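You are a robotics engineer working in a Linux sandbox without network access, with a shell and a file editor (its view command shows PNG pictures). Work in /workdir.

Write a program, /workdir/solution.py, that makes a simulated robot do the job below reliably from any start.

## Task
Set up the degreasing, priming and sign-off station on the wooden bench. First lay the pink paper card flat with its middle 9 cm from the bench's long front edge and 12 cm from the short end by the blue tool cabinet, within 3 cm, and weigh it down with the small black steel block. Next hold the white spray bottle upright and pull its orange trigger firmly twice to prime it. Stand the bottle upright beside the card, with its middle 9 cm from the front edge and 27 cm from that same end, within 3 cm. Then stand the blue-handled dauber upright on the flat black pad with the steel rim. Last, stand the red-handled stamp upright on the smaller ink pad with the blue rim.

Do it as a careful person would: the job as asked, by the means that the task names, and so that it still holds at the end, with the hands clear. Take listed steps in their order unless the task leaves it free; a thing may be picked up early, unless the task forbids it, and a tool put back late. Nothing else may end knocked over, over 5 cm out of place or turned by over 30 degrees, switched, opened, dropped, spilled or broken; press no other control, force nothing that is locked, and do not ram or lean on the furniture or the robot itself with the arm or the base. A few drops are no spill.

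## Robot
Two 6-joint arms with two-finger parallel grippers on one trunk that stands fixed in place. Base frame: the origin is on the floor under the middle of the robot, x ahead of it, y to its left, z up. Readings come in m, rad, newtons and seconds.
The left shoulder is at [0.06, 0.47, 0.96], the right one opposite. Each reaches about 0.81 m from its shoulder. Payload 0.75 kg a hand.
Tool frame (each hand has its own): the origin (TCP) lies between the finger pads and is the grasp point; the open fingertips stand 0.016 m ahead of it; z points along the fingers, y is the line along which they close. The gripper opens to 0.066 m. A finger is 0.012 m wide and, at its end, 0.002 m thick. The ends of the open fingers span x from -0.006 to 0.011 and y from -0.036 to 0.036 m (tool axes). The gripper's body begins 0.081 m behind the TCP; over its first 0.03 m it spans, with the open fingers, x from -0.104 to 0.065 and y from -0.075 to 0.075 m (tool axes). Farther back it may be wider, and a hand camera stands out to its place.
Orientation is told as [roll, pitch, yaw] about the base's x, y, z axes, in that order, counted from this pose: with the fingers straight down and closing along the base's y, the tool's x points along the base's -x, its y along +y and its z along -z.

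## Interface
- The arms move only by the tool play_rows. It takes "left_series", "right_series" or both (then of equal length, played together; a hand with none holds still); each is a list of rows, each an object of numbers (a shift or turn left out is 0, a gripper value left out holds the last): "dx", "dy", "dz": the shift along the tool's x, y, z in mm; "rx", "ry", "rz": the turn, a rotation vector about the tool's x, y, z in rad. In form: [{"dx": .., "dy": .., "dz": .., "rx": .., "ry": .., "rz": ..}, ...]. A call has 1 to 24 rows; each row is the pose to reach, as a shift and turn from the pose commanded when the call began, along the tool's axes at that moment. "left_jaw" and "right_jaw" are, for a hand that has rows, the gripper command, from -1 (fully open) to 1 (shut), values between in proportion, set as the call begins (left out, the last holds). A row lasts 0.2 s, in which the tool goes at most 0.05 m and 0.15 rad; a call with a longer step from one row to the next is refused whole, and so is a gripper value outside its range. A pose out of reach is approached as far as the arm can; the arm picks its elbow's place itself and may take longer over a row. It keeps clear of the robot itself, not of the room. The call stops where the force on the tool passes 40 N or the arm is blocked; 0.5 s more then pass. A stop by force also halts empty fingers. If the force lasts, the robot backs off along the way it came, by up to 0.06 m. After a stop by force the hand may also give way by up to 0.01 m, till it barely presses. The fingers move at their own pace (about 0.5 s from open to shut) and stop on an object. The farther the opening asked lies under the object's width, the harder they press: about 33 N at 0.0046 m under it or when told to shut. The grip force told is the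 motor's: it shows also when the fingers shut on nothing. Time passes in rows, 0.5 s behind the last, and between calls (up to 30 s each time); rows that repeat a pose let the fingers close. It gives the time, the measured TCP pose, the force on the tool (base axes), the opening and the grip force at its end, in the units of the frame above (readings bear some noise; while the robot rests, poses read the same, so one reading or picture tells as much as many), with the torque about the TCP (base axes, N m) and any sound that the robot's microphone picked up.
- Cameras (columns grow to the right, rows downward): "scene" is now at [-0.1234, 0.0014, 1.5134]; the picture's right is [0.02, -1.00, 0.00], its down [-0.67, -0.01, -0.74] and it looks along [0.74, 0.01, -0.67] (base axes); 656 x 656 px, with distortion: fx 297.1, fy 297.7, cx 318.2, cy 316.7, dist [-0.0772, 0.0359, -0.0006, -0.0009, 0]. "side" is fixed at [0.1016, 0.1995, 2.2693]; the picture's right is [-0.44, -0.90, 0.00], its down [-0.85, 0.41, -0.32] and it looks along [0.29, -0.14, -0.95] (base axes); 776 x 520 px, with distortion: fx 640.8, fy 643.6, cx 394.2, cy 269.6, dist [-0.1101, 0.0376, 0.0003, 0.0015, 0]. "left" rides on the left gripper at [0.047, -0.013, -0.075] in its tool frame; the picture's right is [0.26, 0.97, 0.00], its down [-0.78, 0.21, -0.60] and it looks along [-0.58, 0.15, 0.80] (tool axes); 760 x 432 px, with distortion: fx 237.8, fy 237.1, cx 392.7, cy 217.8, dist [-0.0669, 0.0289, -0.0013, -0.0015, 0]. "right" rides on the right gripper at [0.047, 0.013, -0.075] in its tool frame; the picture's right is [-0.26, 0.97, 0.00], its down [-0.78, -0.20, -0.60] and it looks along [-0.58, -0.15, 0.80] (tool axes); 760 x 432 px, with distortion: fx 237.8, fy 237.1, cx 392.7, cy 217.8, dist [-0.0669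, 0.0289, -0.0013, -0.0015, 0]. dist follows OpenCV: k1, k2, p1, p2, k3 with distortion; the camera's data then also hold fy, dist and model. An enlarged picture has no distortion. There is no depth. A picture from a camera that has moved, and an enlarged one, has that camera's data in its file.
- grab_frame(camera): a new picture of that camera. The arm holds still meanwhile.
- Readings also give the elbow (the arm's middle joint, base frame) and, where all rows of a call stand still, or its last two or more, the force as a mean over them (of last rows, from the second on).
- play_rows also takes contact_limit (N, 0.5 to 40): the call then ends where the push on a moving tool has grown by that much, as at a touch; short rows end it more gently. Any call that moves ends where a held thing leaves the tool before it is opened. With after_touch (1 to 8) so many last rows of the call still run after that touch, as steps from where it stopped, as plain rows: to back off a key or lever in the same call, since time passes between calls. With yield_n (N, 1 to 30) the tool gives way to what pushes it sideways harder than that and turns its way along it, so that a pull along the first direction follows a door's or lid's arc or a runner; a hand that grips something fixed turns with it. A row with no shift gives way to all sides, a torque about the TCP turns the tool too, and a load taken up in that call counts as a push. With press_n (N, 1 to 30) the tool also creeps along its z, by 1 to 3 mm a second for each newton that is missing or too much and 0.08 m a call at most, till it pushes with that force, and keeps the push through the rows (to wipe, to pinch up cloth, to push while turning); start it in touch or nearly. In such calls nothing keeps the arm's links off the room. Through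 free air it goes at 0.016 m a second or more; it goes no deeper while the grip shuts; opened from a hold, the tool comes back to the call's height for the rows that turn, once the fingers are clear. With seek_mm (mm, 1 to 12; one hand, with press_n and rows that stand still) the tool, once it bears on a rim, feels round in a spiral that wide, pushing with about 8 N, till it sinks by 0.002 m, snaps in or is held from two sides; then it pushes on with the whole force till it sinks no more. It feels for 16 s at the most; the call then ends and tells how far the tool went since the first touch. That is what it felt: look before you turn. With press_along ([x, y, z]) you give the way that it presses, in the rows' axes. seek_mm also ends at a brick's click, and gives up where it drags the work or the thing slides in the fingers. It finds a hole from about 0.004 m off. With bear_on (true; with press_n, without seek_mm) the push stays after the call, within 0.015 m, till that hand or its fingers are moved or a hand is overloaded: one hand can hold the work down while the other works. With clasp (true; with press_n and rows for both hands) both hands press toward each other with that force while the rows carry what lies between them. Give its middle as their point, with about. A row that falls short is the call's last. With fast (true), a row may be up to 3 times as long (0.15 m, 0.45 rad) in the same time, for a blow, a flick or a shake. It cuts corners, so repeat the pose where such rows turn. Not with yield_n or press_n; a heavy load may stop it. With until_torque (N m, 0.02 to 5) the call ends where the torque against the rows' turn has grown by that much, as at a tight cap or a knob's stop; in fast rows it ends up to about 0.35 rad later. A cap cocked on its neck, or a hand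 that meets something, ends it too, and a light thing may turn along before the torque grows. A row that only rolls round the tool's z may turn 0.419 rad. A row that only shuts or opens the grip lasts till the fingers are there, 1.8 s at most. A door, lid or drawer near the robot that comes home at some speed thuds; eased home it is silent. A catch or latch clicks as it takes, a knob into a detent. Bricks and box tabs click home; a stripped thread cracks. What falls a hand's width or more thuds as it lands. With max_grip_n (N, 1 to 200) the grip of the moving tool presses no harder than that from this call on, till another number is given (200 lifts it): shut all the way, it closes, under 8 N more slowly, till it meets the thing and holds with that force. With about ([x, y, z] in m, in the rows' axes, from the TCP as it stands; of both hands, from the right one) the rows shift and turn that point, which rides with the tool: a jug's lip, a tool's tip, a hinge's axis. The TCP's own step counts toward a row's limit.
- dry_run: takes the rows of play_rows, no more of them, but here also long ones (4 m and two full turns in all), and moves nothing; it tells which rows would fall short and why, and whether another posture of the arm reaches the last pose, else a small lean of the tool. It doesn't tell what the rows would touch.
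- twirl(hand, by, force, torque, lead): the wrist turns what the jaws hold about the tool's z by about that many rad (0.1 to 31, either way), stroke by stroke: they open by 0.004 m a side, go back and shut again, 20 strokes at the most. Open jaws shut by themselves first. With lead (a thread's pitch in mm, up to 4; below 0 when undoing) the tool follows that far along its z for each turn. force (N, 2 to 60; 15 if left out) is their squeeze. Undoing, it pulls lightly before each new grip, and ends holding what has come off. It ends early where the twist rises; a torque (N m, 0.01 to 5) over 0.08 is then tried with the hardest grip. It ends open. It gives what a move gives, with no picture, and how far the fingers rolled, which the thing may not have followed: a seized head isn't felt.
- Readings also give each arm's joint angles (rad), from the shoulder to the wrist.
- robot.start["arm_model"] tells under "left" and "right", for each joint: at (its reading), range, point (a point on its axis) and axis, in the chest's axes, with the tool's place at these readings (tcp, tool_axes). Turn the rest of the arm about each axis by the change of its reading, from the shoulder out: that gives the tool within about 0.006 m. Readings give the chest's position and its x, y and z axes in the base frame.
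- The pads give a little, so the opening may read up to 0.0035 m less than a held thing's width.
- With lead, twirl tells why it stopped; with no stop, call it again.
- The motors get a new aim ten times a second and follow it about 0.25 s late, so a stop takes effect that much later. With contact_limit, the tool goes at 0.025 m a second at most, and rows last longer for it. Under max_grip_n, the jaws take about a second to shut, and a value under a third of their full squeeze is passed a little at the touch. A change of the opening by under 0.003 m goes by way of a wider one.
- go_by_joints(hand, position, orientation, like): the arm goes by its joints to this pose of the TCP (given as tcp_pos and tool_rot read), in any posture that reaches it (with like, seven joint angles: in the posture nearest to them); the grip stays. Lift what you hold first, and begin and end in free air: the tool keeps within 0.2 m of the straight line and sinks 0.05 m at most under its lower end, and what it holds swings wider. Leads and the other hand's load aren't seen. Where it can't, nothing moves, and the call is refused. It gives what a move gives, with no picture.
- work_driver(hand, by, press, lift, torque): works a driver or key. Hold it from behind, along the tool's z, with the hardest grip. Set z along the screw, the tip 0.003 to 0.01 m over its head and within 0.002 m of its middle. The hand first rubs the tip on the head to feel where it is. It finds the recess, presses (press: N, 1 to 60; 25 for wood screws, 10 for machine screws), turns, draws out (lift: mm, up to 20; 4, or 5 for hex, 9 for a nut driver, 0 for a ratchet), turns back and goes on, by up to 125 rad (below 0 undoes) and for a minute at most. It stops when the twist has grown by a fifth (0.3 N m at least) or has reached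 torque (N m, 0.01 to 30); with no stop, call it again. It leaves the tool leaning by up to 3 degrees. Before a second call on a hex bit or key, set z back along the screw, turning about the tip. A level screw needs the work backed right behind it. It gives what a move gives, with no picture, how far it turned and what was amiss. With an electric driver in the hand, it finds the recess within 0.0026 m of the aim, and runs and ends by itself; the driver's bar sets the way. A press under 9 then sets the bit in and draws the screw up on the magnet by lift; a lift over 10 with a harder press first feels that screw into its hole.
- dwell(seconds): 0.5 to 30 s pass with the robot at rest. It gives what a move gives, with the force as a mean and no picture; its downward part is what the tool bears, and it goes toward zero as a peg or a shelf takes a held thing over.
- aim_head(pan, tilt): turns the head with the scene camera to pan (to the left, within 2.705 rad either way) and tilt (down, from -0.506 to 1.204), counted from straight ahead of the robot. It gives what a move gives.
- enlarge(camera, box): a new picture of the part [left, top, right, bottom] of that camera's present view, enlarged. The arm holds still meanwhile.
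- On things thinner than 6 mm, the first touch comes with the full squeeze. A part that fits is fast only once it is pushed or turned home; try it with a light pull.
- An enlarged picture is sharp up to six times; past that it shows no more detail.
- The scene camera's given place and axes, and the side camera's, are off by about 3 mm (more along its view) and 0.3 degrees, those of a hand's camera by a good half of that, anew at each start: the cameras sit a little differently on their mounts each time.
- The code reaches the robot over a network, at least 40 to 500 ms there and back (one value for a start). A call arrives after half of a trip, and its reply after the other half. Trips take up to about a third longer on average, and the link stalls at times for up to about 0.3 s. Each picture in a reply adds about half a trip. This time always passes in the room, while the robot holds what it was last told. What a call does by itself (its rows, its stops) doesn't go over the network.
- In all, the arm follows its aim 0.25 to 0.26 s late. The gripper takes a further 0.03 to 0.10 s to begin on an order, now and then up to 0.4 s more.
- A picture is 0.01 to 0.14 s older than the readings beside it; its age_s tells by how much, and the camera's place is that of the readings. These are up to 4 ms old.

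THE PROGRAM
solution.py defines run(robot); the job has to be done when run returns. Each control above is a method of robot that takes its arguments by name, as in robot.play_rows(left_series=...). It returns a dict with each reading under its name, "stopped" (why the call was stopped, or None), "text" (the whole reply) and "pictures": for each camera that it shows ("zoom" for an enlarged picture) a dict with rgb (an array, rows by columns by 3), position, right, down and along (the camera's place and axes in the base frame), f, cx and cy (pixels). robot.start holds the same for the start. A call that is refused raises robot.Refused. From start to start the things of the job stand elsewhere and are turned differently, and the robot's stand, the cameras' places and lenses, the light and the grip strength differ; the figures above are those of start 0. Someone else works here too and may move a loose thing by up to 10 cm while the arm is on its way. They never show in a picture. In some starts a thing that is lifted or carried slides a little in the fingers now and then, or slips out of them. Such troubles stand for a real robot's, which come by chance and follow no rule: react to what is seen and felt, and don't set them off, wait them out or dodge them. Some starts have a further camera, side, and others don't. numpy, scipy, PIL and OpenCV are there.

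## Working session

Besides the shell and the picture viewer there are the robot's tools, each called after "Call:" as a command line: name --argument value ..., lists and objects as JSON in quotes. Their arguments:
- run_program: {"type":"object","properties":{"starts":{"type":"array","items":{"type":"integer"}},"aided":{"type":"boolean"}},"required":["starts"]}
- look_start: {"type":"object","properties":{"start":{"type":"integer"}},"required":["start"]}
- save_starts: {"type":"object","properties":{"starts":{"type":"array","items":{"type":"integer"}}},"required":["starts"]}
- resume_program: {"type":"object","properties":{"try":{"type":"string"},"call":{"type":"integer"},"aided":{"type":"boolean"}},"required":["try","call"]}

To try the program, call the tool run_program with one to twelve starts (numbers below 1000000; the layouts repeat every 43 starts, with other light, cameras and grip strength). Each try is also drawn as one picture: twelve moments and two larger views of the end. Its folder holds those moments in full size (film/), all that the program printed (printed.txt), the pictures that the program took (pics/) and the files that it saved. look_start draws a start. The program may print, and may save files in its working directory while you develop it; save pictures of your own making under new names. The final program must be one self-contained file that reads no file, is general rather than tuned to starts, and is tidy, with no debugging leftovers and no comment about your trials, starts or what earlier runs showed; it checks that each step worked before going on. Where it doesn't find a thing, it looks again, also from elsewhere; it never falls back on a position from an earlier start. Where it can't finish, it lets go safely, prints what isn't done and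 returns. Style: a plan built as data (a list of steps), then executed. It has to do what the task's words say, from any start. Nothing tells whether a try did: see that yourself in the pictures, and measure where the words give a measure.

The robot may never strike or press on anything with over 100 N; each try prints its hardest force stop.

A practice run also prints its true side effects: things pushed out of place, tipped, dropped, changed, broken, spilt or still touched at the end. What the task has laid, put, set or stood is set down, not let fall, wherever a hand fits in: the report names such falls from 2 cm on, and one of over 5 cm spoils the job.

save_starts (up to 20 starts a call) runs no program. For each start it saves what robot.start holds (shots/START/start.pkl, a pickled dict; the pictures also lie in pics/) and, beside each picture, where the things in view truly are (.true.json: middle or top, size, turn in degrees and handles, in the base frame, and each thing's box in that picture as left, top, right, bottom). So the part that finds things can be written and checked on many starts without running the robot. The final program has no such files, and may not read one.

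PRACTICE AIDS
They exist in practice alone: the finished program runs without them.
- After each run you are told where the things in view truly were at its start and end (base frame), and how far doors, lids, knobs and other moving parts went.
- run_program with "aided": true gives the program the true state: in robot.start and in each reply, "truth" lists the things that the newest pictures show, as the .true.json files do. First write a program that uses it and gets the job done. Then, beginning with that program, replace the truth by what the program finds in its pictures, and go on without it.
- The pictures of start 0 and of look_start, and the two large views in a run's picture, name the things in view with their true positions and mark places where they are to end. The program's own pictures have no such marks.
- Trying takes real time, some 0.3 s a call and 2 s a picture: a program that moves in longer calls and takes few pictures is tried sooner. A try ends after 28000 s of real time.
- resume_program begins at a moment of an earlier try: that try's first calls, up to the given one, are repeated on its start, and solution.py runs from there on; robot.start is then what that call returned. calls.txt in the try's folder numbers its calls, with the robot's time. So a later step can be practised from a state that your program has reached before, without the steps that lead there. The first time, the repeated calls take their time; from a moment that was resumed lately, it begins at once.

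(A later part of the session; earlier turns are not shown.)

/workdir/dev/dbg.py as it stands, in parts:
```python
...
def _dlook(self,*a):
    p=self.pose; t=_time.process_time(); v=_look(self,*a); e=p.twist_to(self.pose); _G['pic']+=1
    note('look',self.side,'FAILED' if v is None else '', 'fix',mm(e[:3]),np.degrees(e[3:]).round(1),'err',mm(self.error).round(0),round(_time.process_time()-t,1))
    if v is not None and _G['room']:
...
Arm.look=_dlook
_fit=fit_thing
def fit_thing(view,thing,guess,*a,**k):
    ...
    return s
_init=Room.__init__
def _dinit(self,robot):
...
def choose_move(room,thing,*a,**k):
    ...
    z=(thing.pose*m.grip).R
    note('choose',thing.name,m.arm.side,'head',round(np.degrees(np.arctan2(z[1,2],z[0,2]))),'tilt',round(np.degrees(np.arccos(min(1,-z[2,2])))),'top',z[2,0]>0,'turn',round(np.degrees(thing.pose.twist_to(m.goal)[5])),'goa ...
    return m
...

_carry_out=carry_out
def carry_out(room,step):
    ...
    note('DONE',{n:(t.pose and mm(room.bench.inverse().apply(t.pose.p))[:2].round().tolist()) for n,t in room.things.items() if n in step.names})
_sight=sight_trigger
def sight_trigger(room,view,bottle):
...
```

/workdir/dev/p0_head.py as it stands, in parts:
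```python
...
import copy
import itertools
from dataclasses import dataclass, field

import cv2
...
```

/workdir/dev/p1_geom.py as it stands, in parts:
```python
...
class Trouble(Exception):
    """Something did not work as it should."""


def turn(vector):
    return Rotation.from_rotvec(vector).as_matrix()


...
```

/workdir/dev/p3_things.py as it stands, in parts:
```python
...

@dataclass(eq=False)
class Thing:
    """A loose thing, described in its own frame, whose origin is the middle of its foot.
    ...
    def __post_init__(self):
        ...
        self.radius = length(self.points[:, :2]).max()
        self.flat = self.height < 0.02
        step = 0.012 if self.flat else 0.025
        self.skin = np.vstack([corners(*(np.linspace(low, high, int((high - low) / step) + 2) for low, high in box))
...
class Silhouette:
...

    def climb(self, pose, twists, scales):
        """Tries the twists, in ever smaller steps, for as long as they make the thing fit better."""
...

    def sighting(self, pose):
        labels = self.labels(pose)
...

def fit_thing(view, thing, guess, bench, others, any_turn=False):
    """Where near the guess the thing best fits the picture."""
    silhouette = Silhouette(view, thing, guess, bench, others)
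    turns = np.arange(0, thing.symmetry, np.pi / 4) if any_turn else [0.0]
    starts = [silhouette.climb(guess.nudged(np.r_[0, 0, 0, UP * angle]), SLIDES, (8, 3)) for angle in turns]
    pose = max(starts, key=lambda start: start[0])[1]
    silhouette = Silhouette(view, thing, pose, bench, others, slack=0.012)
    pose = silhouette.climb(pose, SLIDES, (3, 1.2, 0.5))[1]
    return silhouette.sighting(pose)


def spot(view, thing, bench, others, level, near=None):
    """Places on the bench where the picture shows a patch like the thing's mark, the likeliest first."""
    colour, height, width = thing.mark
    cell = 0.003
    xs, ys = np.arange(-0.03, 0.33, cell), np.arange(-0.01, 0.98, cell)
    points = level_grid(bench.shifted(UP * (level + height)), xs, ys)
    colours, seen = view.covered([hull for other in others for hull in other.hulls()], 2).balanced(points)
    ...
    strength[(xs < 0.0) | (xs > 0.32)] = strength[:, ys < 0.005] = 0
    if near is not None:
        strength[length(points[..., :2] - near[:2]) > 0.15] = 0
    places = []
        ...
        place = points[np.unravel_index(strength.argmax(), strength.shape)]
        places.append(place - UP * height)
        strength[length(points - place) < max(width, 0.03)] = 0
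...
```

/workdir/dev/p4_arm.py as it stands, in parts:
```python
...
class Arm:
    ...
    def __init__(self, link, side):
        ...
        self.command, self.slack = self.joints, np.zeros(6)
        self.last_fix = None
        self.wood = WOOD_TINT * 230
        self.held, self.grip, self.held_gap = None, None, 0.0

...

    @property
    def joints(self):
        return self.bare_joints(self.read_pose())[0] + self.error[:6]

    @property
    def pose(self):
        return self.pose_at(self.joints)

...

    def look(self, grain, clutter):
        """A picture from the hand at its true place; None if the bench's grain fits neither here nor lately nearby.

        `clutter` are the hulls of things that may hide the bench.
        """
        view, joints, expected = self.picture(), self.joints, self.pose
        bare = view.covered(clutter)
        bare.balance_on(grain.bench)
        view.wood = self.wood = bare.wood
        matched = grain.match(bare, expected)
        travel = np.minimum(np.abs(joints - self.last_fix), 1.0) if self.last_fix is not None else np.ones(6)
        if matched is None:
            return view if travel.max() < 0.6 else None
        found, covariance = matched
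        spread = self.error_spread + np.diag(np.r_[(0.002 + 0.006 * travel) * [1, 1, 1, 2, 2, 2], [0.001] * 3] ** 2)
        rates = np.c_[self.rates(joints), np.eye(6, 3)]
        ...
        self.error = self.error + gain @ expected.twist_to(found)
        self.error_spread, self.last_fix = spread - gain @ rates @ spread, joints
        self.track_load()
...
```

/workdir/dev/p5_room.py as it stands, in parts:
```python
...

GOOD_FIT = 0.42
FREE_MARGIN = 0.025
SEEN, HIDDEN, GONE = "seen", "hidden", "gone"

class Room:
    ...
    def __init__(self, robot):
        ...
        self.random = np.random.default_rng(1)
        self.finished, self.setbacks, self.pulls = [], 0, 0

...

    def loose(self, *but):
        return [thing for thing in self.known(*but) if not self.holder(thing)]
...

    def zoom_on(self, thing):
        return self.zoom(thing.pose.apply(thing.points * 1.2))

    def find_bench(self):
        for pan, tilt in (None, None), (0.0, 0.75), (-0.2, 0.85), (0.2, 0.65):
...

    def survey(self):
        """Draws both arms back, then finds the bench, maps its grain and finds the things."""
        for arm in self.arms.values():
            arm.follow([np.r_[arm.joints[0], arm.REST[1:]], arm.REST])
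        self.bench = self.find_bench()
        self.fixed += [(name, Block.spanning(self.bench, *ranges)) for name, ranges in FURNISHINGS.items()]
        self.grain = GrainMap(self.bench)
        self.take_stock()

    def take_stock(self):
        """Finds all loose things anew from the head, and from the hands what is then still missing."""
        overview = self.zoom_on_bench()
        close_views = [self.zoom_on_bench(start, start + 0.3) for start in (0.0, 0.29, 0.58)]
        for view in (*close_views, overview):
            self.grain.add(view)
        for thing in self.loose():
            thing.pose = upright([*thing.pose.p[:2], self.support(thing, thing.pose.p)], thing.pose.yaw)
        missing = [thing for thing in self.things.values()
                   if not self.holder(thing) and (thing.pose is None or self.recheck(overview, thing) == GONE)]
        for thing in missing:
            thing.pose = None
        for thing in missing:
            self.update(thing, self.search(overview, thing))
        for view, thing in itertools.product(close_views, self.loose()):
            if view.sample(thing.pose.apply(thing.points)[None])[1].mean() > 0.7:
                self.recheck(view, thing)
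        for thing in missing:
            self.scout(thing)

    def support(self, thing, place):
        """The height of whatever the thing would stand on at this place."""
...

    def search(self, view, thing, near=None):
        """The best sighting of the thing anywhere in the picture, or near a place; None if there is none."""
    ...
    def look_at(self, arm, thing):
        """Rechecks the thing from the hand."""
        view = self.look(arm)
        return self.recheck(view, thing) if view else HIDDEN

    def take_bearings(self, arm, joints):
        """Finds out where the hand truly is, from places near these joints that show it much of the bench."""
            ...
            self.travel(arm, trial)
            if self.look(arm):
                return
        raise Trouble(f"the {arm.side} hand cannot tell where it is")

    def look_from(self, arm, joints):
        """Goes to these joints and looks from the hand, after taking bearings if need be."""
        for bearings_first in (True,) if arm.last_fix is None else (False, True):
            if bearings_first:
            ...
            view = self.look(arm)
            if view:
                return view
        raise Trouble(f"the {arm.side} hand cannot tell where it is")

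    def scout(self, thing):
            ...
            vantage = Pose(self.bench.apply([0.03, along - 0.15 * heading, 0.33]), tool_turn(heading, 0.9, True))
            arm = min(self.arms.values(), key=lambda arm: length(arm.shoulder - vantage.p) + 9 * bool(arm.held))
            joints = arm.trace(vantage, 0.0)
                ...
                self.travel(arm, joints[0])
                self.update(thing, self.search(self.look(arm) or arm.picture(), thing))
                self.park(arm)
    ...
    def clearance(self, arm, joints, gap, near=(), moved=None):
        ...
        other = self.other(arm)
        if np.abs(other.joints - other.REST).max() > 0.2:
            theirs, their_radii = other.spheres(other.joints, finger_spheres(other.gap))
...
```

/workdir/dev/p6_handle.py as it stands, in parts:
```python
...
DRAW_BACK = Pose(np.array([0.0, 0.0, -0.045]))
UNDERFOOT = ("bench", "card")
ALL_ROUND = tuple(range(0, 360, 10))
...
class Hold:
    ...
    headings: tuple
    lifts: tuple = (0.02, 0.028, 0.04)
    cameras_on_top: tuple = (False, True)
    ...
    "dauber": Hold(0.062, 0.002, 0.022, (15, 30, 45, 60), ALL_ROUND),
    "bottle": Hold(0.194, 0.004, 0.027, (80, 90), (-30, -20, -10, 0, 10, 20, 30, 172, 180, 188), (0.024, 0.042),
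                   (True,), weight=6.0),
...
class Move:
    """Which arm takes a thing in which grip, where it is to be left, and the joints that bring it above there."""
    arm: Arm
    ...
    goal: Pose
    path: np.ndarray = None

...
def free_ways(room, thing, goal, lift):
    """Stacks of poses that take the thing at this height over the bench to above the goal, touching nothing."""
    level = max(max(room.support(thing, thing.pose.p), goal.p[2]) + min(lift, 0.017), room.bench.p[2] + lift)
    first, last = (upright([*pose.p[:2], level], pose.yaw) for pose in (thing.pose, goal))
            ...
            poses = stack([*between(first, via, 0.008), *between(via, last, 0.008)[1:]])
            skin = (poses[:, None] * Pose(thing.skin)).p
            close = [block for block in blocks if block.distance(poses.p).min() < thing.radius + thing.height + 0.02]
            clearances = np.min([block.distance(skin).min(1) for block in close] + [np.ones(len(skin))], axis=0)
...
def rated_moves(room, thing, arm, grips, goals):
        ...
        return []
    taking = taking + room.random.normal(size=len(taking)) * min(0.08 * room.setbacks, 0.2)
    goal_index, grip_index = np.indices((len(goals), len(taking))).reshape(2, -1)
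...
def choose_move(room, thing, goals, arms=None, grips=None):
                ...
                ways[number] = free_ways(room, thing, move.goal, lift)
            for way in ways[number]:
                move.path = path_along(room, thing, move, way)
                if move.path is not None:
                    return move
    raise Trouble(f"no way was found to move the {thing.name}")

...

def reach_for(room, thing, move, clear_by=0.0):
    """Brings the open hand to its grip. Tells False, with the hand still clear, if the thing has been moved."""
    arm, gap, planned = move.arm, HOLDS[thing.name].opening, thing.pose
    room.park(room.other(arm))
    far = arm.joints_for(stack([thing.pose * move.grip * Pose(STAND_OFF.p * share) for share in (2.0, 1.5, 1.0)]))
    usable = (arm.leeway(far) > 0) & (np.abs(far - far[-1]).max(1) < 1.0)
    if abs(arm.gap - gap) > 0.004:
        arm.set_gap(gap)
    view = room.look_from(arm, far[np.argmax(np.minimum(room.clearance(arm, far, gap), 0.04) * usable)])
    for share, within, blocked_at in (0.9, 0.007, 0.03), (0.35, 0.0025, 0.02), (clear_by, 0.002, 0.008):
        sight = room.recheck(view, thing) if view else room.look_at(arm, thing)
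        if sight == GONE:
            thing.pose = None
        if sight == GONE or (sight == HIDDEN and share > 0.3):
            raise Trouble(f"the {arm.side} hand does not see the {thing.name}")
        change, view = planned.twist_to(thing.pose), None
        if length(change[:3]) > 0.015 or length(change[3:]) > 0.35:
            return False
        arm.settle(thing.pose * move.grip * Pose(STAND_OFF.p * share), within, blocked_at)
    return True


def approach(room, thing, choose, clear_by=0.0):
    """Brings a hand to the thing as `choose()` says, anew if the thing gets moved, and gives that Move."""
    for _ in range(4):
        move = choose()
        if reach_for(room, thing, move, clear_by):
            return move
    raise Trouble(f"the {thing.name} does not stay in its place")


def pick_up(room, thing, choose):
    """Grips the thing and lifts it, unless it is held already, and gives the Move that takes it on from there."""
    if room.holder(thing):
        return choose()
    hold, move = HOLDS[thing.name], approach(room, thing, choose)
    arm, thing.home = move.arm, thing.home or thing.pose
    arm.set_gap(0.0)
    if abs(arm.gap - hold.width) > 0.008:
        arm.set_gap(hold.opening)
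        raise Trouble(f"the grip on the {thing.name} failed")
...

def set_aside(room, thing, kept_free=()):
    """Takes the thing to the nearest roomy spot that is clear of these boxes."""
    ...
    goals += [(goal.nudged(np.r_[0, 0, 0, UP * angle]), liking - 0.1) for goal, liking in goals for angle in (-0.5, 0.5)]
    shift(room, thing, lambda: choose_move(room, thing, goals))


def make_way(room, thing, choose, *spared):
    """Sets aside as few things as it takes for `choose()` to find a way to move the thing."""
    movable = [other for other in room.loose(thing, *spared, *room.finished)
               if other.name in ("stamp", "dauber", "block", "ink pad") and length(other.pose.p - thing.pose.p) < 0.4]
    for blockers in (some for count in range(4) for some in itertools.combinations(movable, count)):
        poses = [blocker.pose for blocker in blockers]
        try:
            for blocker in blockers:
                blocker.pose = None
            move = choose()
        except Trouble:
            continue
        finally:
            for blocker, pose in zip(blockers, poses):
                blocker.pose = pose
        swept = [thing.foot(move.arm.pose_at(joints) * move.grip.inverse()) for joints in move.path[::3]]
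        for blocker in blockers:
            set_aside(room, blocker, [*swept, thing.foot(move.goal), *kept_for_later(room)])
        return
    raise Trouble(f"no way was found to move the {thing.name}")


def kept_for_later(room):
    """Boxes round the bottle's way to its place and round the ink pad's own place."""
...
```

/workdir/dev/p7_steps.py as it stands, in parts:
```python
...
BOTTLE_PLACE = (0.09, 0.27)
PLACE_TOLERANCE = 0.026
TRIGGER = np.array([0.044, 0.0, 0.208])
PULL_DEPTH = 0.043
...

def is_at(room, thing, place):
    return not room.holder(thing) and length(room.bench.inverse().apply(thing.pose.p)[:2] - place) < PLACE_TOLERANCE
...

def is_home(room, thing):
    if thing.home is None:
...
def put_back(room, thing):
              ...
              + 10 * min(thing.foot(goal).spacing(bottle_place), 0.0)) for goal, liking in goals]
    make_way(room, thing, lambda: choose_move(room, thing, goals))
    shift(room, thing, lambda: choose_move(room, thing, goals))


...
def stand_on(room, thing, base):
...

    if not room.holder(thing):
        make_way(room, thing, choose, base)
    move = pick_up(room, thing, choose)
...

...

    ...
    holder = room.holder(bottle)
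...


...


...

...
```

```bash
cd /workdir; python3 - <<'E'
exec(open('/workdir/dev/ed.py').read())
sub('p0_head.py','import itertools\n','import itertools\nfrom collections import Counter\n')
sub('p1_geom.py','''    """Something did not work as it should."""
''','''    """Something did not work as it should."""


class Moved(Trouble):
    """A thing is not where it was seen before, and its new place is known."""
''')
# things
sub('p3_things.py','''        self.flat = self.height < 0.02
''','''        self.flat, self.tall = self.height < 0.02, self.height > 0.2
''')
between_marks('p3_things.py','    def climb(','    def sighting(','''    def climb(self, pose, twists, scales, reach=0.06):
        """Tries the twists, in ever smaller steps, for as long as they make the thing fit better."""
        start, best = pose.p, self.score(pose)
        moves = [sign * twist for twist in twists for sign in (1, -1)]
        for scale in scales:
            for _ in range(12):
                before = best
                for move in moves:
                    trial = pose.nudged(move * scale)
                    score = self.score(trial) if length(trial.p - start) < reach else -np.inf
                    if score > best:
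                        best, pose = score, trial
                if best == before:
                    break
        return best, pose

''')
between_marks('p3_things.py','def fit_thing(','def spot(','''def fit_thing(view, thing, guess, bench, others, any_turn=False):
    """Where near the guess the thing best fits the picture. A view from beside it does not tell how far off it is."""
    slides = SLIDES
    if thing.tall and view.pose.p[2] < guess.p[2] + 2 * thing.height:
        slides = np.array([np.r_[unit(np.cross(UP, guess.p - view.pose.p)) * 0.001, 0, 0, 0], SLIDES[-1]])
    silhouette = Silhouette(view, thing, guess, bench, others)
    turns, reach = (np.arange(0, thing.symmetry, np.pi / 4), 0.06) if any_turn else ([0.0], 0.03)
    starts = [silhouette.climb(guess.nudged(np.r_[0, 0, 0, UP * angle]), slides, (8, 3), reach) for angle in turns]
    pose = max(starts, key=lambda start: start[0])[1]
    silhouette = Silhouette(view, thing, pose, bench, others, slack=0.012)
    return silhouette.sighting(silhouette.climb(pose, slides, (3, 1.2, 0.5), 0.012)[1])


''')
# arm
sub('p4_arm.py','''        self.last_fix = None
''','''        self.last_fix = np.full(6, np.inf)
''')
sub('p4_arm.py','''self.held, self.grip, self.held_gap = None, None, 0.0''','''self.held, self.grip, self.held_gap, self.slid = None, None, 0.0, 0.0''')
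sub('p4_arm.py','''    @property
    def sag(self):''','''    @property
    def strayed(self):
        """How far the joints have turned since a picture last showed where the hand is."""
        return np.abs(self.joints - self.last_fix).max()

    @property
    def sag(self):''')
between_marks('p4_arm.py','    def look(self, grain, clutter):','        found, covariance = matched','''    def look(self, grain, clutter):
        """A picture from the hand, whose place is put right by the bench's grain if the picture shows enough of it.

        `clutter` are the hulls of things that may hide the bench.
        """
        view, joints, expected = self.picture(), self.joints, self.pose
        bare = view.covered(clutter)
        bare.balance_on(grain.bench)
        view.wood = self.wood = bare.wood
        matched = grain.match(bare, expected)
        if matched is None:
            return view
''')
sub('p4_arm.py','''        found, covariance = matched
''','''        (found, covariance), travel = matched, np.minimum(np.abs(joints - self.last_fix), 1.0)
''')
sub('p4_arm.py','''self.error_spread, self.last_fix = spread - gain @ rates @ spread, joints''','''self.error_spread, self.last_fix = spread - gain @ rates @ spread, self.joints''')
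# room
sub('p5_room.py','GOOD_FIT = 0.42','GOOD_FIT = 0.4')
sub('p5_room.py','self.finished, self.setbacks, self.pulls = [], 0, 0','self.finished, self.setbacks, self.pulls = [], Counter(), 0')
sub('p5_room.py','''    def loose(self, *but):''','''    def missing(self):
        return [thing for thing in self.things.values() if thing.pose is None]

    def loose(self, *but):''')
sub('p5_room.py','''    def zoom_on(self, thing):
        return self.zoom(thing.pose.apply(thing.points * 1.2))

''','')
between_marks('p5_room.py','    def survey(self):','    def support(','''    def survey(self):
        """Draws both arms back, then finds the bench, maps its grain and finds the things."""
        for arm in self.arms.values():
            arm.follow([np.r_[arm.joints[0], arm.REST[1:]], arm.REST])
        self.bench = self.find_bench()
        self.fixed += [(name, Block.spanning(self.bench, *ranges)) for name, ranges in FURNISHINGS.items()]
        self.grain = GrainMap(self.bench)
        self.take_stock()

    def take_stock(self):
        """With the arms drawn back, finds all things anew from the head, and from the hands what it does not show."""
        overview = self.zoom_on_bench()
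        close_views = [self.zoom_on_bench(start, start + 0.3) for start in (0.0, 0.29, 0.58)]
        for view in (*close_views, overview):
            self.grain.add(view)
        for thing in self.loose():
            thing.pose = upright([*thing.pose.p[:2], self.support(thing, thing.pose.p)], thing.pose.yaw)
        for thing in [thing for thing in self.loose() if self.recheck(overview, thing) == GONE]:
            thing.pose = None
        for thing in self.missing():
            thing.pose = self.search(overview, thing)
        for view, thing in itertools.product(close_views, self.loose()):
            if view.sample(thing.pose.apply(thing.points)[None])[1].mean() > 0.7:
                self.recheck(view, thing)
        for thing in self.missing():
            self.scout(thing)

''')
between_marks('p5_room.py','    def search(self','    def take_bearings(','''    def search(self, view, thing, least_fit=0.3):
        """The pose at which the picture shows the thing, near its old one if that is known; None if there is none."""
        others, sightings = self.known(thing), []
        for place in spot(view, thing, self.bench, others):
            guess = upright([*place[:2], self.support(thing, place)], 0.0)
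            sighting = fit_thing(view, thing, guess, self.bench, others, any_turn=True)
            x, y, _ = self.bench.inverse().apply(sighting.pose.p)
            in_view = sighting.in_view > (0.2 if sighting.fit > 0.6 else 0.3)
            if 0 < x < OVEN_FRONT - 0.015 and y > 0 and in_view and sighting.fit > least_fit:
                sightings.append(sighting)
        return max(sightings, key=lambda sighting: sighting.fit * np.sqrt(sighting.in_view)).pose if sightings else None

    def recheck(self, view, thing, refine=True):
        """Tells whether the thing is SEEN at about its place, HIDDEN, or GONE from there, and puts its place right.

        Without `refine`, its place is changed only if the picture plainly shows another.
        """
        others = self.known(thing)
        expected = Silhouette(view, thing, thing.pose, self.bench, others).sighting(thing.pose)
        if expected.in_view < 0.1:
            return HIDDEN
        found = fit_thing(view, thing, thing.pose, self.bench, others)
        shift, better = length(found.pose.p - thing.pose.p), found.fit > expected.fit + 0.15
        plain = min(expected.in_view, found.in_view) > 0.3
        if plain and found.fit > GOOD_FIT and shift < 0.028:
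            if refine or (better and shift > NOTABLE_SHIFT):
                thing.pose = found.pose
            return SEEN
        if (expected.in_view > 0.2 and expected.fit < 0.2) or (plain and (better or found.fit < GOOD_FIT)):
            return GONE
        return SEEN if expected.fit > GOOD_FIT and shift < 0.008 else HIDDEN

    def track_down(self, thing, view=None, needed=True):
        """Checks the thing's place from the head and, if it is not there, looks for it nearby, also in this view."""
        overview = self.zoom_on_bench()
        sight = self.recheck(overview, thing)
        if sight == SEEN or (sight == HIDDEN and not view):
            return
        pose = self.search(overview, thing, 0.5) or (view and not thing.tall and self.search(view, thing, 0.5))
        if pose:
            thing.pose = pose
        elif needed or sight == GONE:
            thing.pose = None
            raise Trouble(f"the {thing.name} is no longer at its place")

    def look(self, arm):
        return arm.look(self.grain, [hull for thing in self.known() for hull in thing.hulls()])

    def watch(self, arm, target=None, view=None):
        """Looks from the hand at what it holds and at what is near. Tells whether the target was seen.

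        Raises Moved if one of the other things has changed its place.
        """
        view = view or self.look(arm)
        if arm.held and not arm.held.tall:
            self.measure_slide(view, arm)
        sight = HIDDEN
        if target:
            sight = self.recheck(view, target)
            if sight == GONE:
                self.track_down(target, view)
        for thing in self.loose(target):
            before = thing.pose.p
            if length(before - view.pose.p) < 0.32 and self.recheck(view, thing, refine=False) == GONE:
                self.track_down(thing, view, needed=False)
            if length(thing.pose.p - before) > NOTABLE_SHIFT:
                raise Moved(f"the {thing.name} is not where it was")
        return sight == SEEN

    def measure_slide(self, view, arm):
        """Notes how far the held thing has slid down in the fingers."""
        thing, slides = arm.held, np.arange(0, 0.025, 0.002)
        silhouette = Silhouette(view, thing, thing.pose, self.bench, self.known(thing), slack=0.03)
        scores = np.array([silhouette.score(thing.pose.shifted(-UP * slide)) for slide in slides])
        arm.slid = slides[np.argmax(scores >= scores.max() - 0.1 * abs(scores.max()))]

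''')
sub('p5_room.py','FREE_MARGIN = 0.025\n','NOTABLE_SHIFT = 0.012\nFREE_MARGIN = 0.025\n')
sub('p5_room.py','''            if self.look(arm):
                return
''','''            self.look(arm)
            if arm.strayed < 0.1:
                return
''')
sub('p5_room.py','''(True,) if arm.last_fix is None else (False, True):''','''(False, True) if np.isfinite(arm.strayed) else (True,):''')
sub('p5_room.py','''            if view:
                return view
''','''            if arm.strayed < 0.6:
                return view
''')
sub('p5_room.py','''self.update(thing, self.search(self.look(arm) or arm.picture(), thing))''','''thing.pose = self.search(self.look(arm), thing, GOOD_FIT)''')
sub('p5_room.py''','''length(arm.shoulder - vantage.p) + 9 * bool(arm.held))''','''length(arm.shoulder - vantage.p))''')
sub('p3_things.py','def spot(view, thing, bench, others, level, near=None):\n    """Places on the bench where the picture shows a patch like the thing\'s mark, the likeliest first."""',
 'def spot(view, thing, bench, others):\n    """Places where the picture shows a patch like the thing\'s mark: near its old place, if that is known."""')
sub('p3_things.py','UP * (level + height)','UP * height')
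sub('p3_things.py','''    if near is not None:
        strength[length(points[..., :2] - near[:2]) > 0.15] = 0''','''    if thing.pose:
        strength[length((points - thing.pose.p)[..., :2]) > 0.15] = 0''')

# handling
sub('p6_handle.py','lifts: tuple = (0.02, 0.028, 0.04)','lifts: tuple = (0.026, 0.045)')
sub('p6_handle.py','(0.024, 0.042)','(0.024, 0.045)')
sub('p6_handle.py','''    """Which arm takes a thing in which grip, where it is to be left, and the joints that bring it above there."""''',
'''    """Which arm takes a thing in which grip, where it is to be left, and its poses on the way to above there."""''')
sub('p6_handle.py','    path: np.ndarray = None','    way: Pose = None')
sub('p6_handle.py','''+ min(lift, 0.017), room''','''+ min(lift, 0.026), room''')
sub('p6_handle.py','''            skin = (poses[:, None] * Pose(thing.skin)).p
''','''            skin = (poses[:, None] * Pose(thing.skin - UP * min(lift, SLIDE_ALLOWANCE))).p
''')
sub('p6_handle.py','UNDERFOOT = ','SLIDE_ALLOWANCE = 0.012\nUNDERFOOT = ')
sub('p6_handle.py','min(0.08 * room.setbacks, 0.2)','min(0.08 * room.setbacks.total(), 0.2)')
sub('p6_handle.py','''            for way in ways[number]:
                move.path = path_along(room, thing, move, way)
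                if move.path is not None:
                    return move
''','''            move.way = next((way for way in ways[number] if path_along(room, thing, move, way) is not None), None)
            if move.way:
                return move
''')
between_marks('p6_handle.py','def reach_for(','def set_aside(','''def reach_for(room, thing, move, clear_by=0.0):
    """Brings the open hand to its grip in stages, and looks before each."""
    arm, gap, planned = move.arm, HOLDS[thing.name].opening, thing.pose
    room.park(room.other(arm))
    far = arm.joints_for(stack([thing.pose * move.grip * Pose(STAND_OFF.p * share) for share in (2.0, 1.5, 1.0)]))
    usable = (arm.leeway(far) > 0) & (np.abs(far - far[-1]).max(1) < 1.0)
    if abs(arm.gap - gap) > 0.004:
        arm.set_gap(gap)
    view = room.look_from(arm, far[np.argmax(np.minimum(room.clearance(arm, far, gap), 0.04) * usable)])
    for share, within, blocked_at in (0.9, 0.007, 0.03), (0.35, 0.0025, 0.02), (clear_by, 0.002, 0.008):
        if thing.tall and share > 0.3:
            room.track_down(thing)
        seen, view = room.watch(arm, thing, view), None
        change = planned.twist_to(thing.pose)
        if length(change[:3]) > 0.015 or length(change[3:]) > 0.35:
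            raise Moved(f"the {thing.name} is not where it was")
        if not seen and share > 0.3:
            raise Trouble(f"the {arm.side} hand does not see the {thing.name}")
        arm.settle(thing.pose * move.grip * Pose(STAND_OFF.p * share), within, blocked_at)


def pick_up(room, thing, move):
    """Grips the thing and lifts it to the height of its way."""
    arm, hold = move.arm, HOLDS[thing.name]
    reach_for(room, thing, move)
    thing.home = thing.home or thing.pose
    arm.set_gap(0.0)
    if abs(arm.gap - hold.width) > 0.008:
        arm.set_gap(hold.opening)
        raise Trouble(f"the grip on the {thing.name} failed")
    in_hand = arm.pose.inverse() * thing.pose
    arm.grip = in_hand.shifted([0, -in_hand.apply(UP * hold.height)[1], 0]).inverse()
    arm.held, arm.held_gap, arm.slid = thing, arm.gap, 0.0
    lifted = between(arm.pose, arm.pose.shifted(UP * (move.way.p[0, 2] - thing.pose.p[2])))
    if hold.weight:
        arm.follow(arm.joints_for(arm.outward(lifted, arm.joints[1])), 0.04, sag=arm.sag + arm.bearing(hold.weight))
    else:
        arm.move(lifted[-1])


def carry(room, thing, move):
    """Takes the thing along its way, after picking it up if need be. A light one goes in stretches, with looks between."""
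    arm = move.arm
    if arm.held is not thing:
        pick_up(room, thing, move)
    if HOLDS[thing.name].weight:
        return arm.follow(arm.joints_for(arm.outward(move.way * arm.grip, arm.joints[1])), 0.1)
    count = len(move.way.p)
    for stretch in np.array_split(np.arange(count), count // 10 + 1):
        room.watch(arm)
        shortfall = UP * (move.way.p[0, 2] + arm.slid - thing.pose.p[2])
        if shortfall[2] > 0.006:
            arm.move(arm.pose.shifted(shortfall))
        path = arm.trace(move.way[stretch].shifted(UP * arm.slid) * arm.grip, leeway=-0.08)
        if path is None:
            raise Trouble(f"the {arm.side} arm cannot take the {thing.name} any farther")
        arm.follow(path, 0.1)
    room.watch(arm)


def set_down(room, arm, goal=None):
    """Lowers the held thing until it stands, at the goal or else right below, then lets go and draws back."""
    thing, hold = arm.held, HOLDS[arm.held.name]
    if goal is None:
        goal = upright([*thing.pose.p[:2], room.support(thing, thing.pose.p)], thing.pose.yaw)
    else:
        arm.settle(goal.shifted(UP * (0.014 + arm.slid)) * arm.grip, np.array([0.0025, 0.0025, 0.01]))
    sag = arm.sag - arm.bearing(hold.weight)
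    for aim in np.arange(arm.slid - 0.005, -0.018, -0.006):
        arm.move(goal.shifted(UP * aim) * arm.grip, 0.025, sag=sag)
        height = thing.pose.p[2] - goal.p[2]
        if height - aim > (0.002 if height < 0.004 else 0.012):
            break
    if height - aim > 0.01:
        arm.move(arm.pose, sag=sag)
    thing.pose, arm.held = upright([*thing.pose.p[:2], goal.p[2]], thing.pose.yaw), None
    arm.set_gap(hold.release)
    arm.move(arm.pose * DRAW_BACK, sag=sag)
    if thing.tall:
        room.track_down(thing)
    elif not room.watch(arm, thing):
        room.park(arm)
        room.take_stock()


def shift(room, thing, move):
    carry(room, thing, move)
    set_down(room, move.arm, None if HOLDS[thing.name].weight else move.goal)


''')
sub('p6_handle.py','shift(room, thing, lambda: choose_move(room, thing, goals))','shift(room, thing, choose_move(room, thing, goals))')
between_marks('p6_handle.py','def make_way(','def kept_for_later(','''def make_way(room, thing, choose, *spared):
    """The move that `choose()` finds for the thing, after as few others as it takes have been set aside."""
    movable = [other for other in room.loose(thing, *spared, *room.finished)
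               if other.name in ("stamp", "dauber", "block", "ink pad") and length(other.pose.p - thing.pose.p) < 0.4]
    counts = range(1 if room.holder(thing) else 4)
    for blockers in (some for count in counts for some in itertools.combinations(movable, count)):
        poses = [blocker.pose for blocker in blockers]
        try:
            for blocker in blockers:
                blocker.pose = None
            move = choose()
        except Trouble:
            continue
        finally:
            for blocker, pose in zip(blockers, poses):
                blocker.pose = pose
        for blocker in blockers:
            set_aside(room, blocker, [*map(thing.foot, move.way[::3]), thing.foot(move.goal), *kept_for_later(room)])
        return choose() if blockers else move
    raise Trouble(f"no way was found to move the {thing.name}")


''')
# steps
sub('p7_steps.py','PLACE_TOLERANCE = 0.026\n','')
between_marks('p7_steps.py','def is_at(','def is_home(','''def is_at(room, thing, place, within=0.027):
    return not room.holder(thing) and length(room.bench.inverse().apply(thing.pose.p)[:2] - place) < within


def slide_to(room, card, place):
    """Slides the card over the bench under two fingertips, and looks and corrects until it is there."""
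    pad = room.things["ink pad"]
    pad_place = pad.foot(pad.home)

    def choose():
        goals = goals_about(room.bench.apply([*place, 0]), [card.pose.yaw], (0.009, 0.017))
        return choose_move(room, card, [(goal, liking + 25 * min(card.foot(goal).spacing(pad_place), 0.0))
                                        for goal, liking in goals])

    for thing in room.loose(card):
        if not thing.flat and not thing.tall and card.foot().spacing(thing.foot()) < -0.01:
            set_aside(room, thing, [card.foot(upright(room.bench.apply([*place, 0]), card.pose.yaw))])
    move = make_way(room, card, choose)
    reach_for(room, card, move, clear_by=0.2)
    arm, unloaded = move.arm, move.arm.sag
    arm.move(card.pose * move.grip, 0.02, sag=unloaded - arm.bearing(CARD_PRESS))
    try:
        for _ in range(4):
            move.grip = card.pose.inverse() * arm.pose
            on_card = (np.abs(move.grip.apply(FINGERTIP)) < card.foot().half - 0.004)[:2].all()
            if length(card.pose.p - move.goal.p) < 0.004 or not on_card:
                break
            ways = free_ways(room, card, upright(move.goal.p, card.pose.yaw), 0.0)
            path = next((path for way in ways if (path := path_along(room, card, move, way)) is not None), None)
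            if path is None:
                break
            arm.follow(path, 0.05)
            card.pose = upright([*(arm.pose * move.grip.inverse()).p[:2], card.pose.p[2]], card.pose.yaw)
            if not room.watch(arm, card):
                break
    finally:
        arm.move(arm.pose.shifted(UP * 0.004), sag=unloaded)
        arm.move(arm.pose.shifted(UP * 0.045))
    if not room.watch(arm, card):
        raise Trouble("the card is not to be seen")


''')
sub('p7_steps.py','''    make_way(room, thing, lambda: choose_move(room, thing, goals))
    shift(room, thing, lambda: choose_move(room, thing, goals))
''','''    shift(room, thing, make_way(room, thing, lambda: choose_move(room, thing, goals)))
''')
between_marks('p7_steps.py','''    if not room.holder(thing):
        make_way(room, thing, choose, base)''','def bottle_goals(','''    shift(room, thing, make_way(room, thing, choose, base))


''')
between_marks('p7_steps.py','def sight_trigger(','def is_primed(','''def sight_trigger(room, view, bottle):
    """Puts the held bottle's place right, sideways, in height and in turn, by its orange parts as seen from the front."""
    orange = Thing("spray head", [part for part in bottle.parts if part[0] == "orange"], bottle.boxes, bottle.mark)
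    silhouette = Silhouette(view, orange, bottle.pose, room.bench)
    sideways = bottle.pose.R[:, 1]
    twists = np.array([[*sideways, 0, 0, 0], [*UP, 0, 0, 0], [*(-20 * TRIGGER[0] * sideways), *(20 * UP)]]) * 0.001
    pose = silhouette.climb(bottle.pose, twists, (6, 3, 1, 0.5), 0.025)[1]
    if silhouette.sighting(pose).fit < GOOD_FIT:
        raise Trouble("the trigger is not to be seen")
    holder = room.holder(bottle)
    bottle.pose, holder.grip = pose, pose.inverse() * holder.pose


''')
sub('p7_steps.py','''    if not room.holder(bottle):
        make_way(room, bottle, choose)
    move = pick_up(room, bottle, choose)
    carry(move)
''','''    move = make_way(room, bottle, choose)
    carry(room, bottle, move)
''')
sub('p7_steps.py','room.look(hand) or hand.picture()','room.look(hand)')
between_marks('p7_steps.py','''    if not is_at(room, bottle, place):
        def choose():''','@dataclass\nclass Step','''    if not is_at(room, bottle, place, within=0.022):
        shift(room, bottle, make_way(room, bottle, lambda: choose_move(room, bottle, bottle_goals(room, bottle, place))))


''')
between_marks('p7_steps.py','ATTEMPTS = 5',None,'''ROUNDS = 40
SAME_SETBACKS = 4


def clear_hands(room):
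    """Sets down whatever is held, and draws both arms back."""
    for arm in sorted(room.arms.values(), key=lambda arm: bool(arm.held)):
        thing = arm.held
        if thing:
            on_bench = upright([*thing.pose.p[:2], room.bench.p[2]], thing.pose.yaw)
            try:
                aside = None if elbow_room(room, thing, on_bench) > 0.002 else way_aside(room, thing)
            except Trouble:
                aside = None
            shift(room, thing, aside) if aside else set_down(room, arm)
        cramped = room.clearance(arm, arm.joints, arm.gap)[0] < 0.012 or (room.missing() and not arm.at_rest)
        if cramped and arm.trace(arm.pose * STAND_OFF) is not None:
            arm.move(arm.pose * STAND_OFF)
        room.park(arm)


def is_done(room, step):
    things = [room.things[name] for name in step.names]
    return all(thing.pose for thing in things) and step.check(room, *things, *step.details)


def next_step(room):
    """The first step whose check fails. The things of the steps before it are then left alone."""
    done = list(itertools.takewhile(lambda step: is_done(room, step), PLAN))
    room.finished = [room.things[step.names[0]] for step in done]
    return PLAN[len(done)] if len(done) < len(PLAN) else None


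def carry_out_plan(room):
    """Works on the first step that is not done, round by round, until a last look at everything finds none.

    After a setback, the hands are cleared and everything is looked at anew.
    """
    in_doubt = False
    for _ in range(ROUNDS):
        try:
            if in_doubt or not next_step(room):
                clear_hands(room)
                room.take_stock()
                in_doubt = False
            if room.missing():
                raise Trouble(f"the {room.missing()[0].name} was not found")
            step = next_step(room)
            if not step:
                return
            things = [room.things[name] for name in step.names]
            if any(arm.held not in (None, things[0]) for arm in room.arms.values()):
                clear_hands(room)
            step.do(room, *things, *step.details)
        except Moved as news:
            print(f"Planning anew: {news}.")
        except Trouble as trouble:
            print(f"Setback: {trouble}.")
            room.setbacks[str(trouble)] += 1
            in_doubt = True
            if room.setbacks[str(trouble)] == SAME_SETBACKS:
                break
    raise Trouble("there were too many setbacks")


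def run(robot):
    room = Room(robot)
    try:
        room.survey()
        carry_out_plan(room)
    except Trouble as trouble:
        print(f"Stopping: {trouble}.")
        for _ in range(3):
            try:
                clear_hands(room)
                break
            except Trouble as further:
                print(f"While clearing the hands: {further}.")
    undone = [step.words for step in PLAN if not is_done(room, step)]
    print("Not done: " + "; ".join(undone) + "." if undone else "All steps are done.")
''')
sub('p7_steps.py','''            shift(room, thing, aside) if aside else set_down(room, arm)
''','''            if aside:
                shift(room, thing, aside)
            else:
                set_down(room, arm)
''')
between_marks('p6_handle.py','def set_aside(','def make_way(','''def way_aside(room, thing, kept_free=()):
    """The move that takes the thing to the nearest roomy spot that is clear of the card and of these boxes."""
    spots = level_grid(room.bench, np.arange(0.04, 0.29, 0.02), np.arange(0.04, 0.8, 0.02)).reshape(-1, 3)
    kept_free = [*kept_free, *(other.foot() for other in room.known(thing) if other.name == "card")]
    goals = []
    for place in spots[length(spots - thing.pose.p) < 0.3]:
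        goal = upright(place, thing.pose.yaw)
        spacing = min([elbow_room(room, thing, goal), *map(thing.foot(goal).spacing, kept_free)])
        if spacing > 0.015 and room.bench.inverse().apply(goal.apply(thing.points))[:, :2].min() > 0.0:
            goals.append((goal, 15 * min(spacing, 0.045) - 3 * length(place - thing.pose.p)))
    goals = sorted(goals, key=lambda goal: -goal[1])[:16]
    goals += [(goal.nudged(np.r_[0, 0, 0, UP * angle]), liking - 0.1) for goal, liking in goals for angle in (-0.5, 0.5)]
    return choose_move(room, thing, goals)


''')
sub('p6_handle.py','''        for blocker in blockers:
            set_aside(room, blocker, [*map(thing.foot, move.way[::3]), thing.foot(move.goal), *kept_for_later(room)])
''','''        kept_free = [*map(thing.foot, move.way[::3]), thing.foot(move.goal), *kept_for_later(room)]
        for blocker in blockers:
            shift(room, blocker, way_aside(room, blocker, kept_free))
''')
sub('p7_steps.py','''            set_aside(room, thing, [card.foot(upright(room.bench.apply([*place, 0]), card.pose.yaw))])''',
'''            shift(room, thing, way_aside(room, thing, [card.foot(upright(room.bench.apply([*place, 0]), card.pose.yaw))]))''')
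sub('p4_arm.py','''    @property
    def strayed(self):''','''    @property
    def at_rest(self):
        return np.abs(self.joints - self.REST).max() < 0.2

    @property
    def strayed(self):''')
sub('p5_room.py','if np.abs(other.joints - other.REST).max() > 0.2:','if not other.at_rest:')
# debug wrapper
sub('dbg.py',"'FAILED' if v is None else ''","'UNMATCHED' if self.strayed>1e-4 else ''")
sub('dbg.py',"mm((m.arm.pose_at(m.path[-1])*m.grip.inverse()).p[2]-m.goal.p[2])","mm(m.way.p[-1,2]-m.goal.p[2])")
between_marks('dbg.py','_fit=fit_thing','_init=Room.__init__','''_recheck=Room.recheck
def _drecheck(self,view,thing,refine=True):
    b=thing.pose; r=_recheck(self,view,thing,refine); t=_G['truth'].get(thing.name); head=view.pose.p[2]>1.45
    e=mm(thing.pose.p-t['centre'])[:2] if t else None
    if (refine and not head) or r==GONE or length(thing.pose.p-b.p)>0.006 or (t and length(e)>16 and r==SEEN):
        s=_G.get('s'); note('  head' if head else '  hand',thing.name,r,s and (round(s.fit,2),round(s.in_view,2)),'moved',mm(thing.pose.p-b.p)[:2],round(np.degrees(b.twist_to(thing.pose)[5])),'true',e)
    return r
Room.recheck=_drecheck
_fit=fit_thing
def fit_thing(*a,**k):
    _G['s']=_fit(*a,**k); return _G['s']
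_search=Room.search
def _dsearch(self,view,thing,*a):
    p=_search(self,view,thing,*a); t=_G['truth'].get(thing.name)
    if _G['n']>8 or p is None or (t and length(p.p[:2]-t['centre'][:2])>0.015): note('  search',thing.name,'head' if view.pose.p[2]>1.45 else 'hand',p and mm(p.p),'true',t and (mm(t['centre']),t.get('tilt')))
    return p
Room.search=_dsearch
_slide=Room.measure_slide
def _dslide(self,view,arm):
    _slide(self,view,arm); t=_G['truth'].get(arm.held.name)
    note('  slid',mm(arm.slid),'z',mm(arm.held.pose.p[2]-.9),'true',t and (mm(t['foot_top_z'][0]-.9),t['tilt'],mm(arm.held.pose.p-t['centre'])[:2]))
Room.measure_slide=_dslide
''')
between_marks('dbg.py','_carry_out=carry_out','_sight=sight_trigger','''def _wrap(step):
    do=step.do
    def f(room,*a):
        note('STEP',step.words); do(room,*a)
        note('DONE',is_done(room,step),{n:(t.pose and mm(room.bench.inverse().apply(t.pose.p))[:2].round().tolist()) for n,t in room.things.items() if n in step.names})
    step.do=f
for _s in PLAN: _wrap(_s)
''')
E
cat dev/t7.py; cat dev/build.sh
```

```text
# offline planning test on true layouts
exec(open('/workdir/dev/lib.py').read())
NM={'index card':'card','setting block':'block','spray bottle':'bottle','primer dauber':'dauber','rubber stamp':'stamp','ink pad':'ink pad','primer pad':'primer pad'}
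def true_room(s):
    room=fake_room(s); tr={}
    for f in glob.glob(f'/workdir/shots/{s}/pics/*.true.json'):
        j=json.load(open(f))
        for t in (j if isinstance(j,list) else j['things']): tr[t['name']]=t
    top=tr['fitting bench top']; c=top.get('top') or top.get('centre')
    room.bench=upright([c[0]-0.35,c[1]-1.2,0.9],0)
    room.fixed+=[(n,Block.spanning(room.bench,*r)) for n,r in FURNISHINGS.items()]
    for k,n in NM.items():
        t=tr[k]; yaw=np.radians(t['yaw']); p=np.r_[t['centre'][:2],0.9]
        if n=='bottle': yaw-=np.pi; p[1]+=0.0025
        room.things[n].pose=upright(p,yaw)
    for arm in room.arms.values():
        P=arm.bare_pose(arm.REST)
        room.link.readings={**room.link.readings,arm.side+'_tcp_pos':P.p,arm.side+'_tool_rot':Rotation.from_matrix(P.R@FINGERS_DOWN).as_euler('xyz')}
    return room
def say(room,thing,m):
    z=(thing.pose*m.grip).R; g=room.bench.inverse().apply(m.goal.p)*1000
    lift=((m.arm.pose_at(m.path[-1])*m.grip.inverse()).p[2]-m.goal.p[2])*1000
    out.append(f"{thing.name[:4]} {m.arm.side[0]} h{np.degrees(np.arctan2(z[1,2],z[0,2])):.0f} t{np.degrees(np.arccos(min(1,-z[2,2]))):.0f}{'T' if z[2,0]>0 else 'b'} ({g[0]:.0f},{g[1]:.0f})"+(f" L{lift:.0f}" if lift>26 else '')+(f" j3={m.path[0,2]:.2f},{m.path[-1,2]:.2f}" if thing.name=='bottle' else ''))
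class Planned(Exception): pass
def shift(room,thing,choose):
    m=choose(); say(room,thing,m); thing.home=thing.home or thing.pose; thing.pose=m.goal
def pick_up(room,thing,choose,**k):
    shift(room,thing,choose); raise Planned
approach=pick_up
if __name__=='__main__':
  for s in map(int,sys.argv[1:]) if len(sys.argv)>1 else range(43):
    room=true_room(s); out=[]; t0=time.time()
    for step in PLAN:
        things=[room.things[n] for n in step.names]
        try:
            for _ in range(3):
                if is_done(room,step): break
                try: step.do(room,*things,*step.details)
                except Planned: room.pulls=2*(step.do is prime or room.pulls>0)
            else: out.append('NOT DONE '+step.names[0])
        except Trouble as e: out.append('TROUBLE '+str(e))
        if step.do is put_back and things[0].home: out.append(f"overlap {things[0].foot().spacing(room.things['card'].foot())*1000:.0f}")
        room.finished.append(things[0])
    print(s,f'{time.time()-t0:.0f}s',' | '.join(out),flush=True)
#!/bin/bash
# usage: build.sh [extra files appended after the parts]
cd /workdir; cat dev/p[0-9]_*.py "$@" > solution.py; python3 -c "import ast;ast.parse(open('solution.py').read())"
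```

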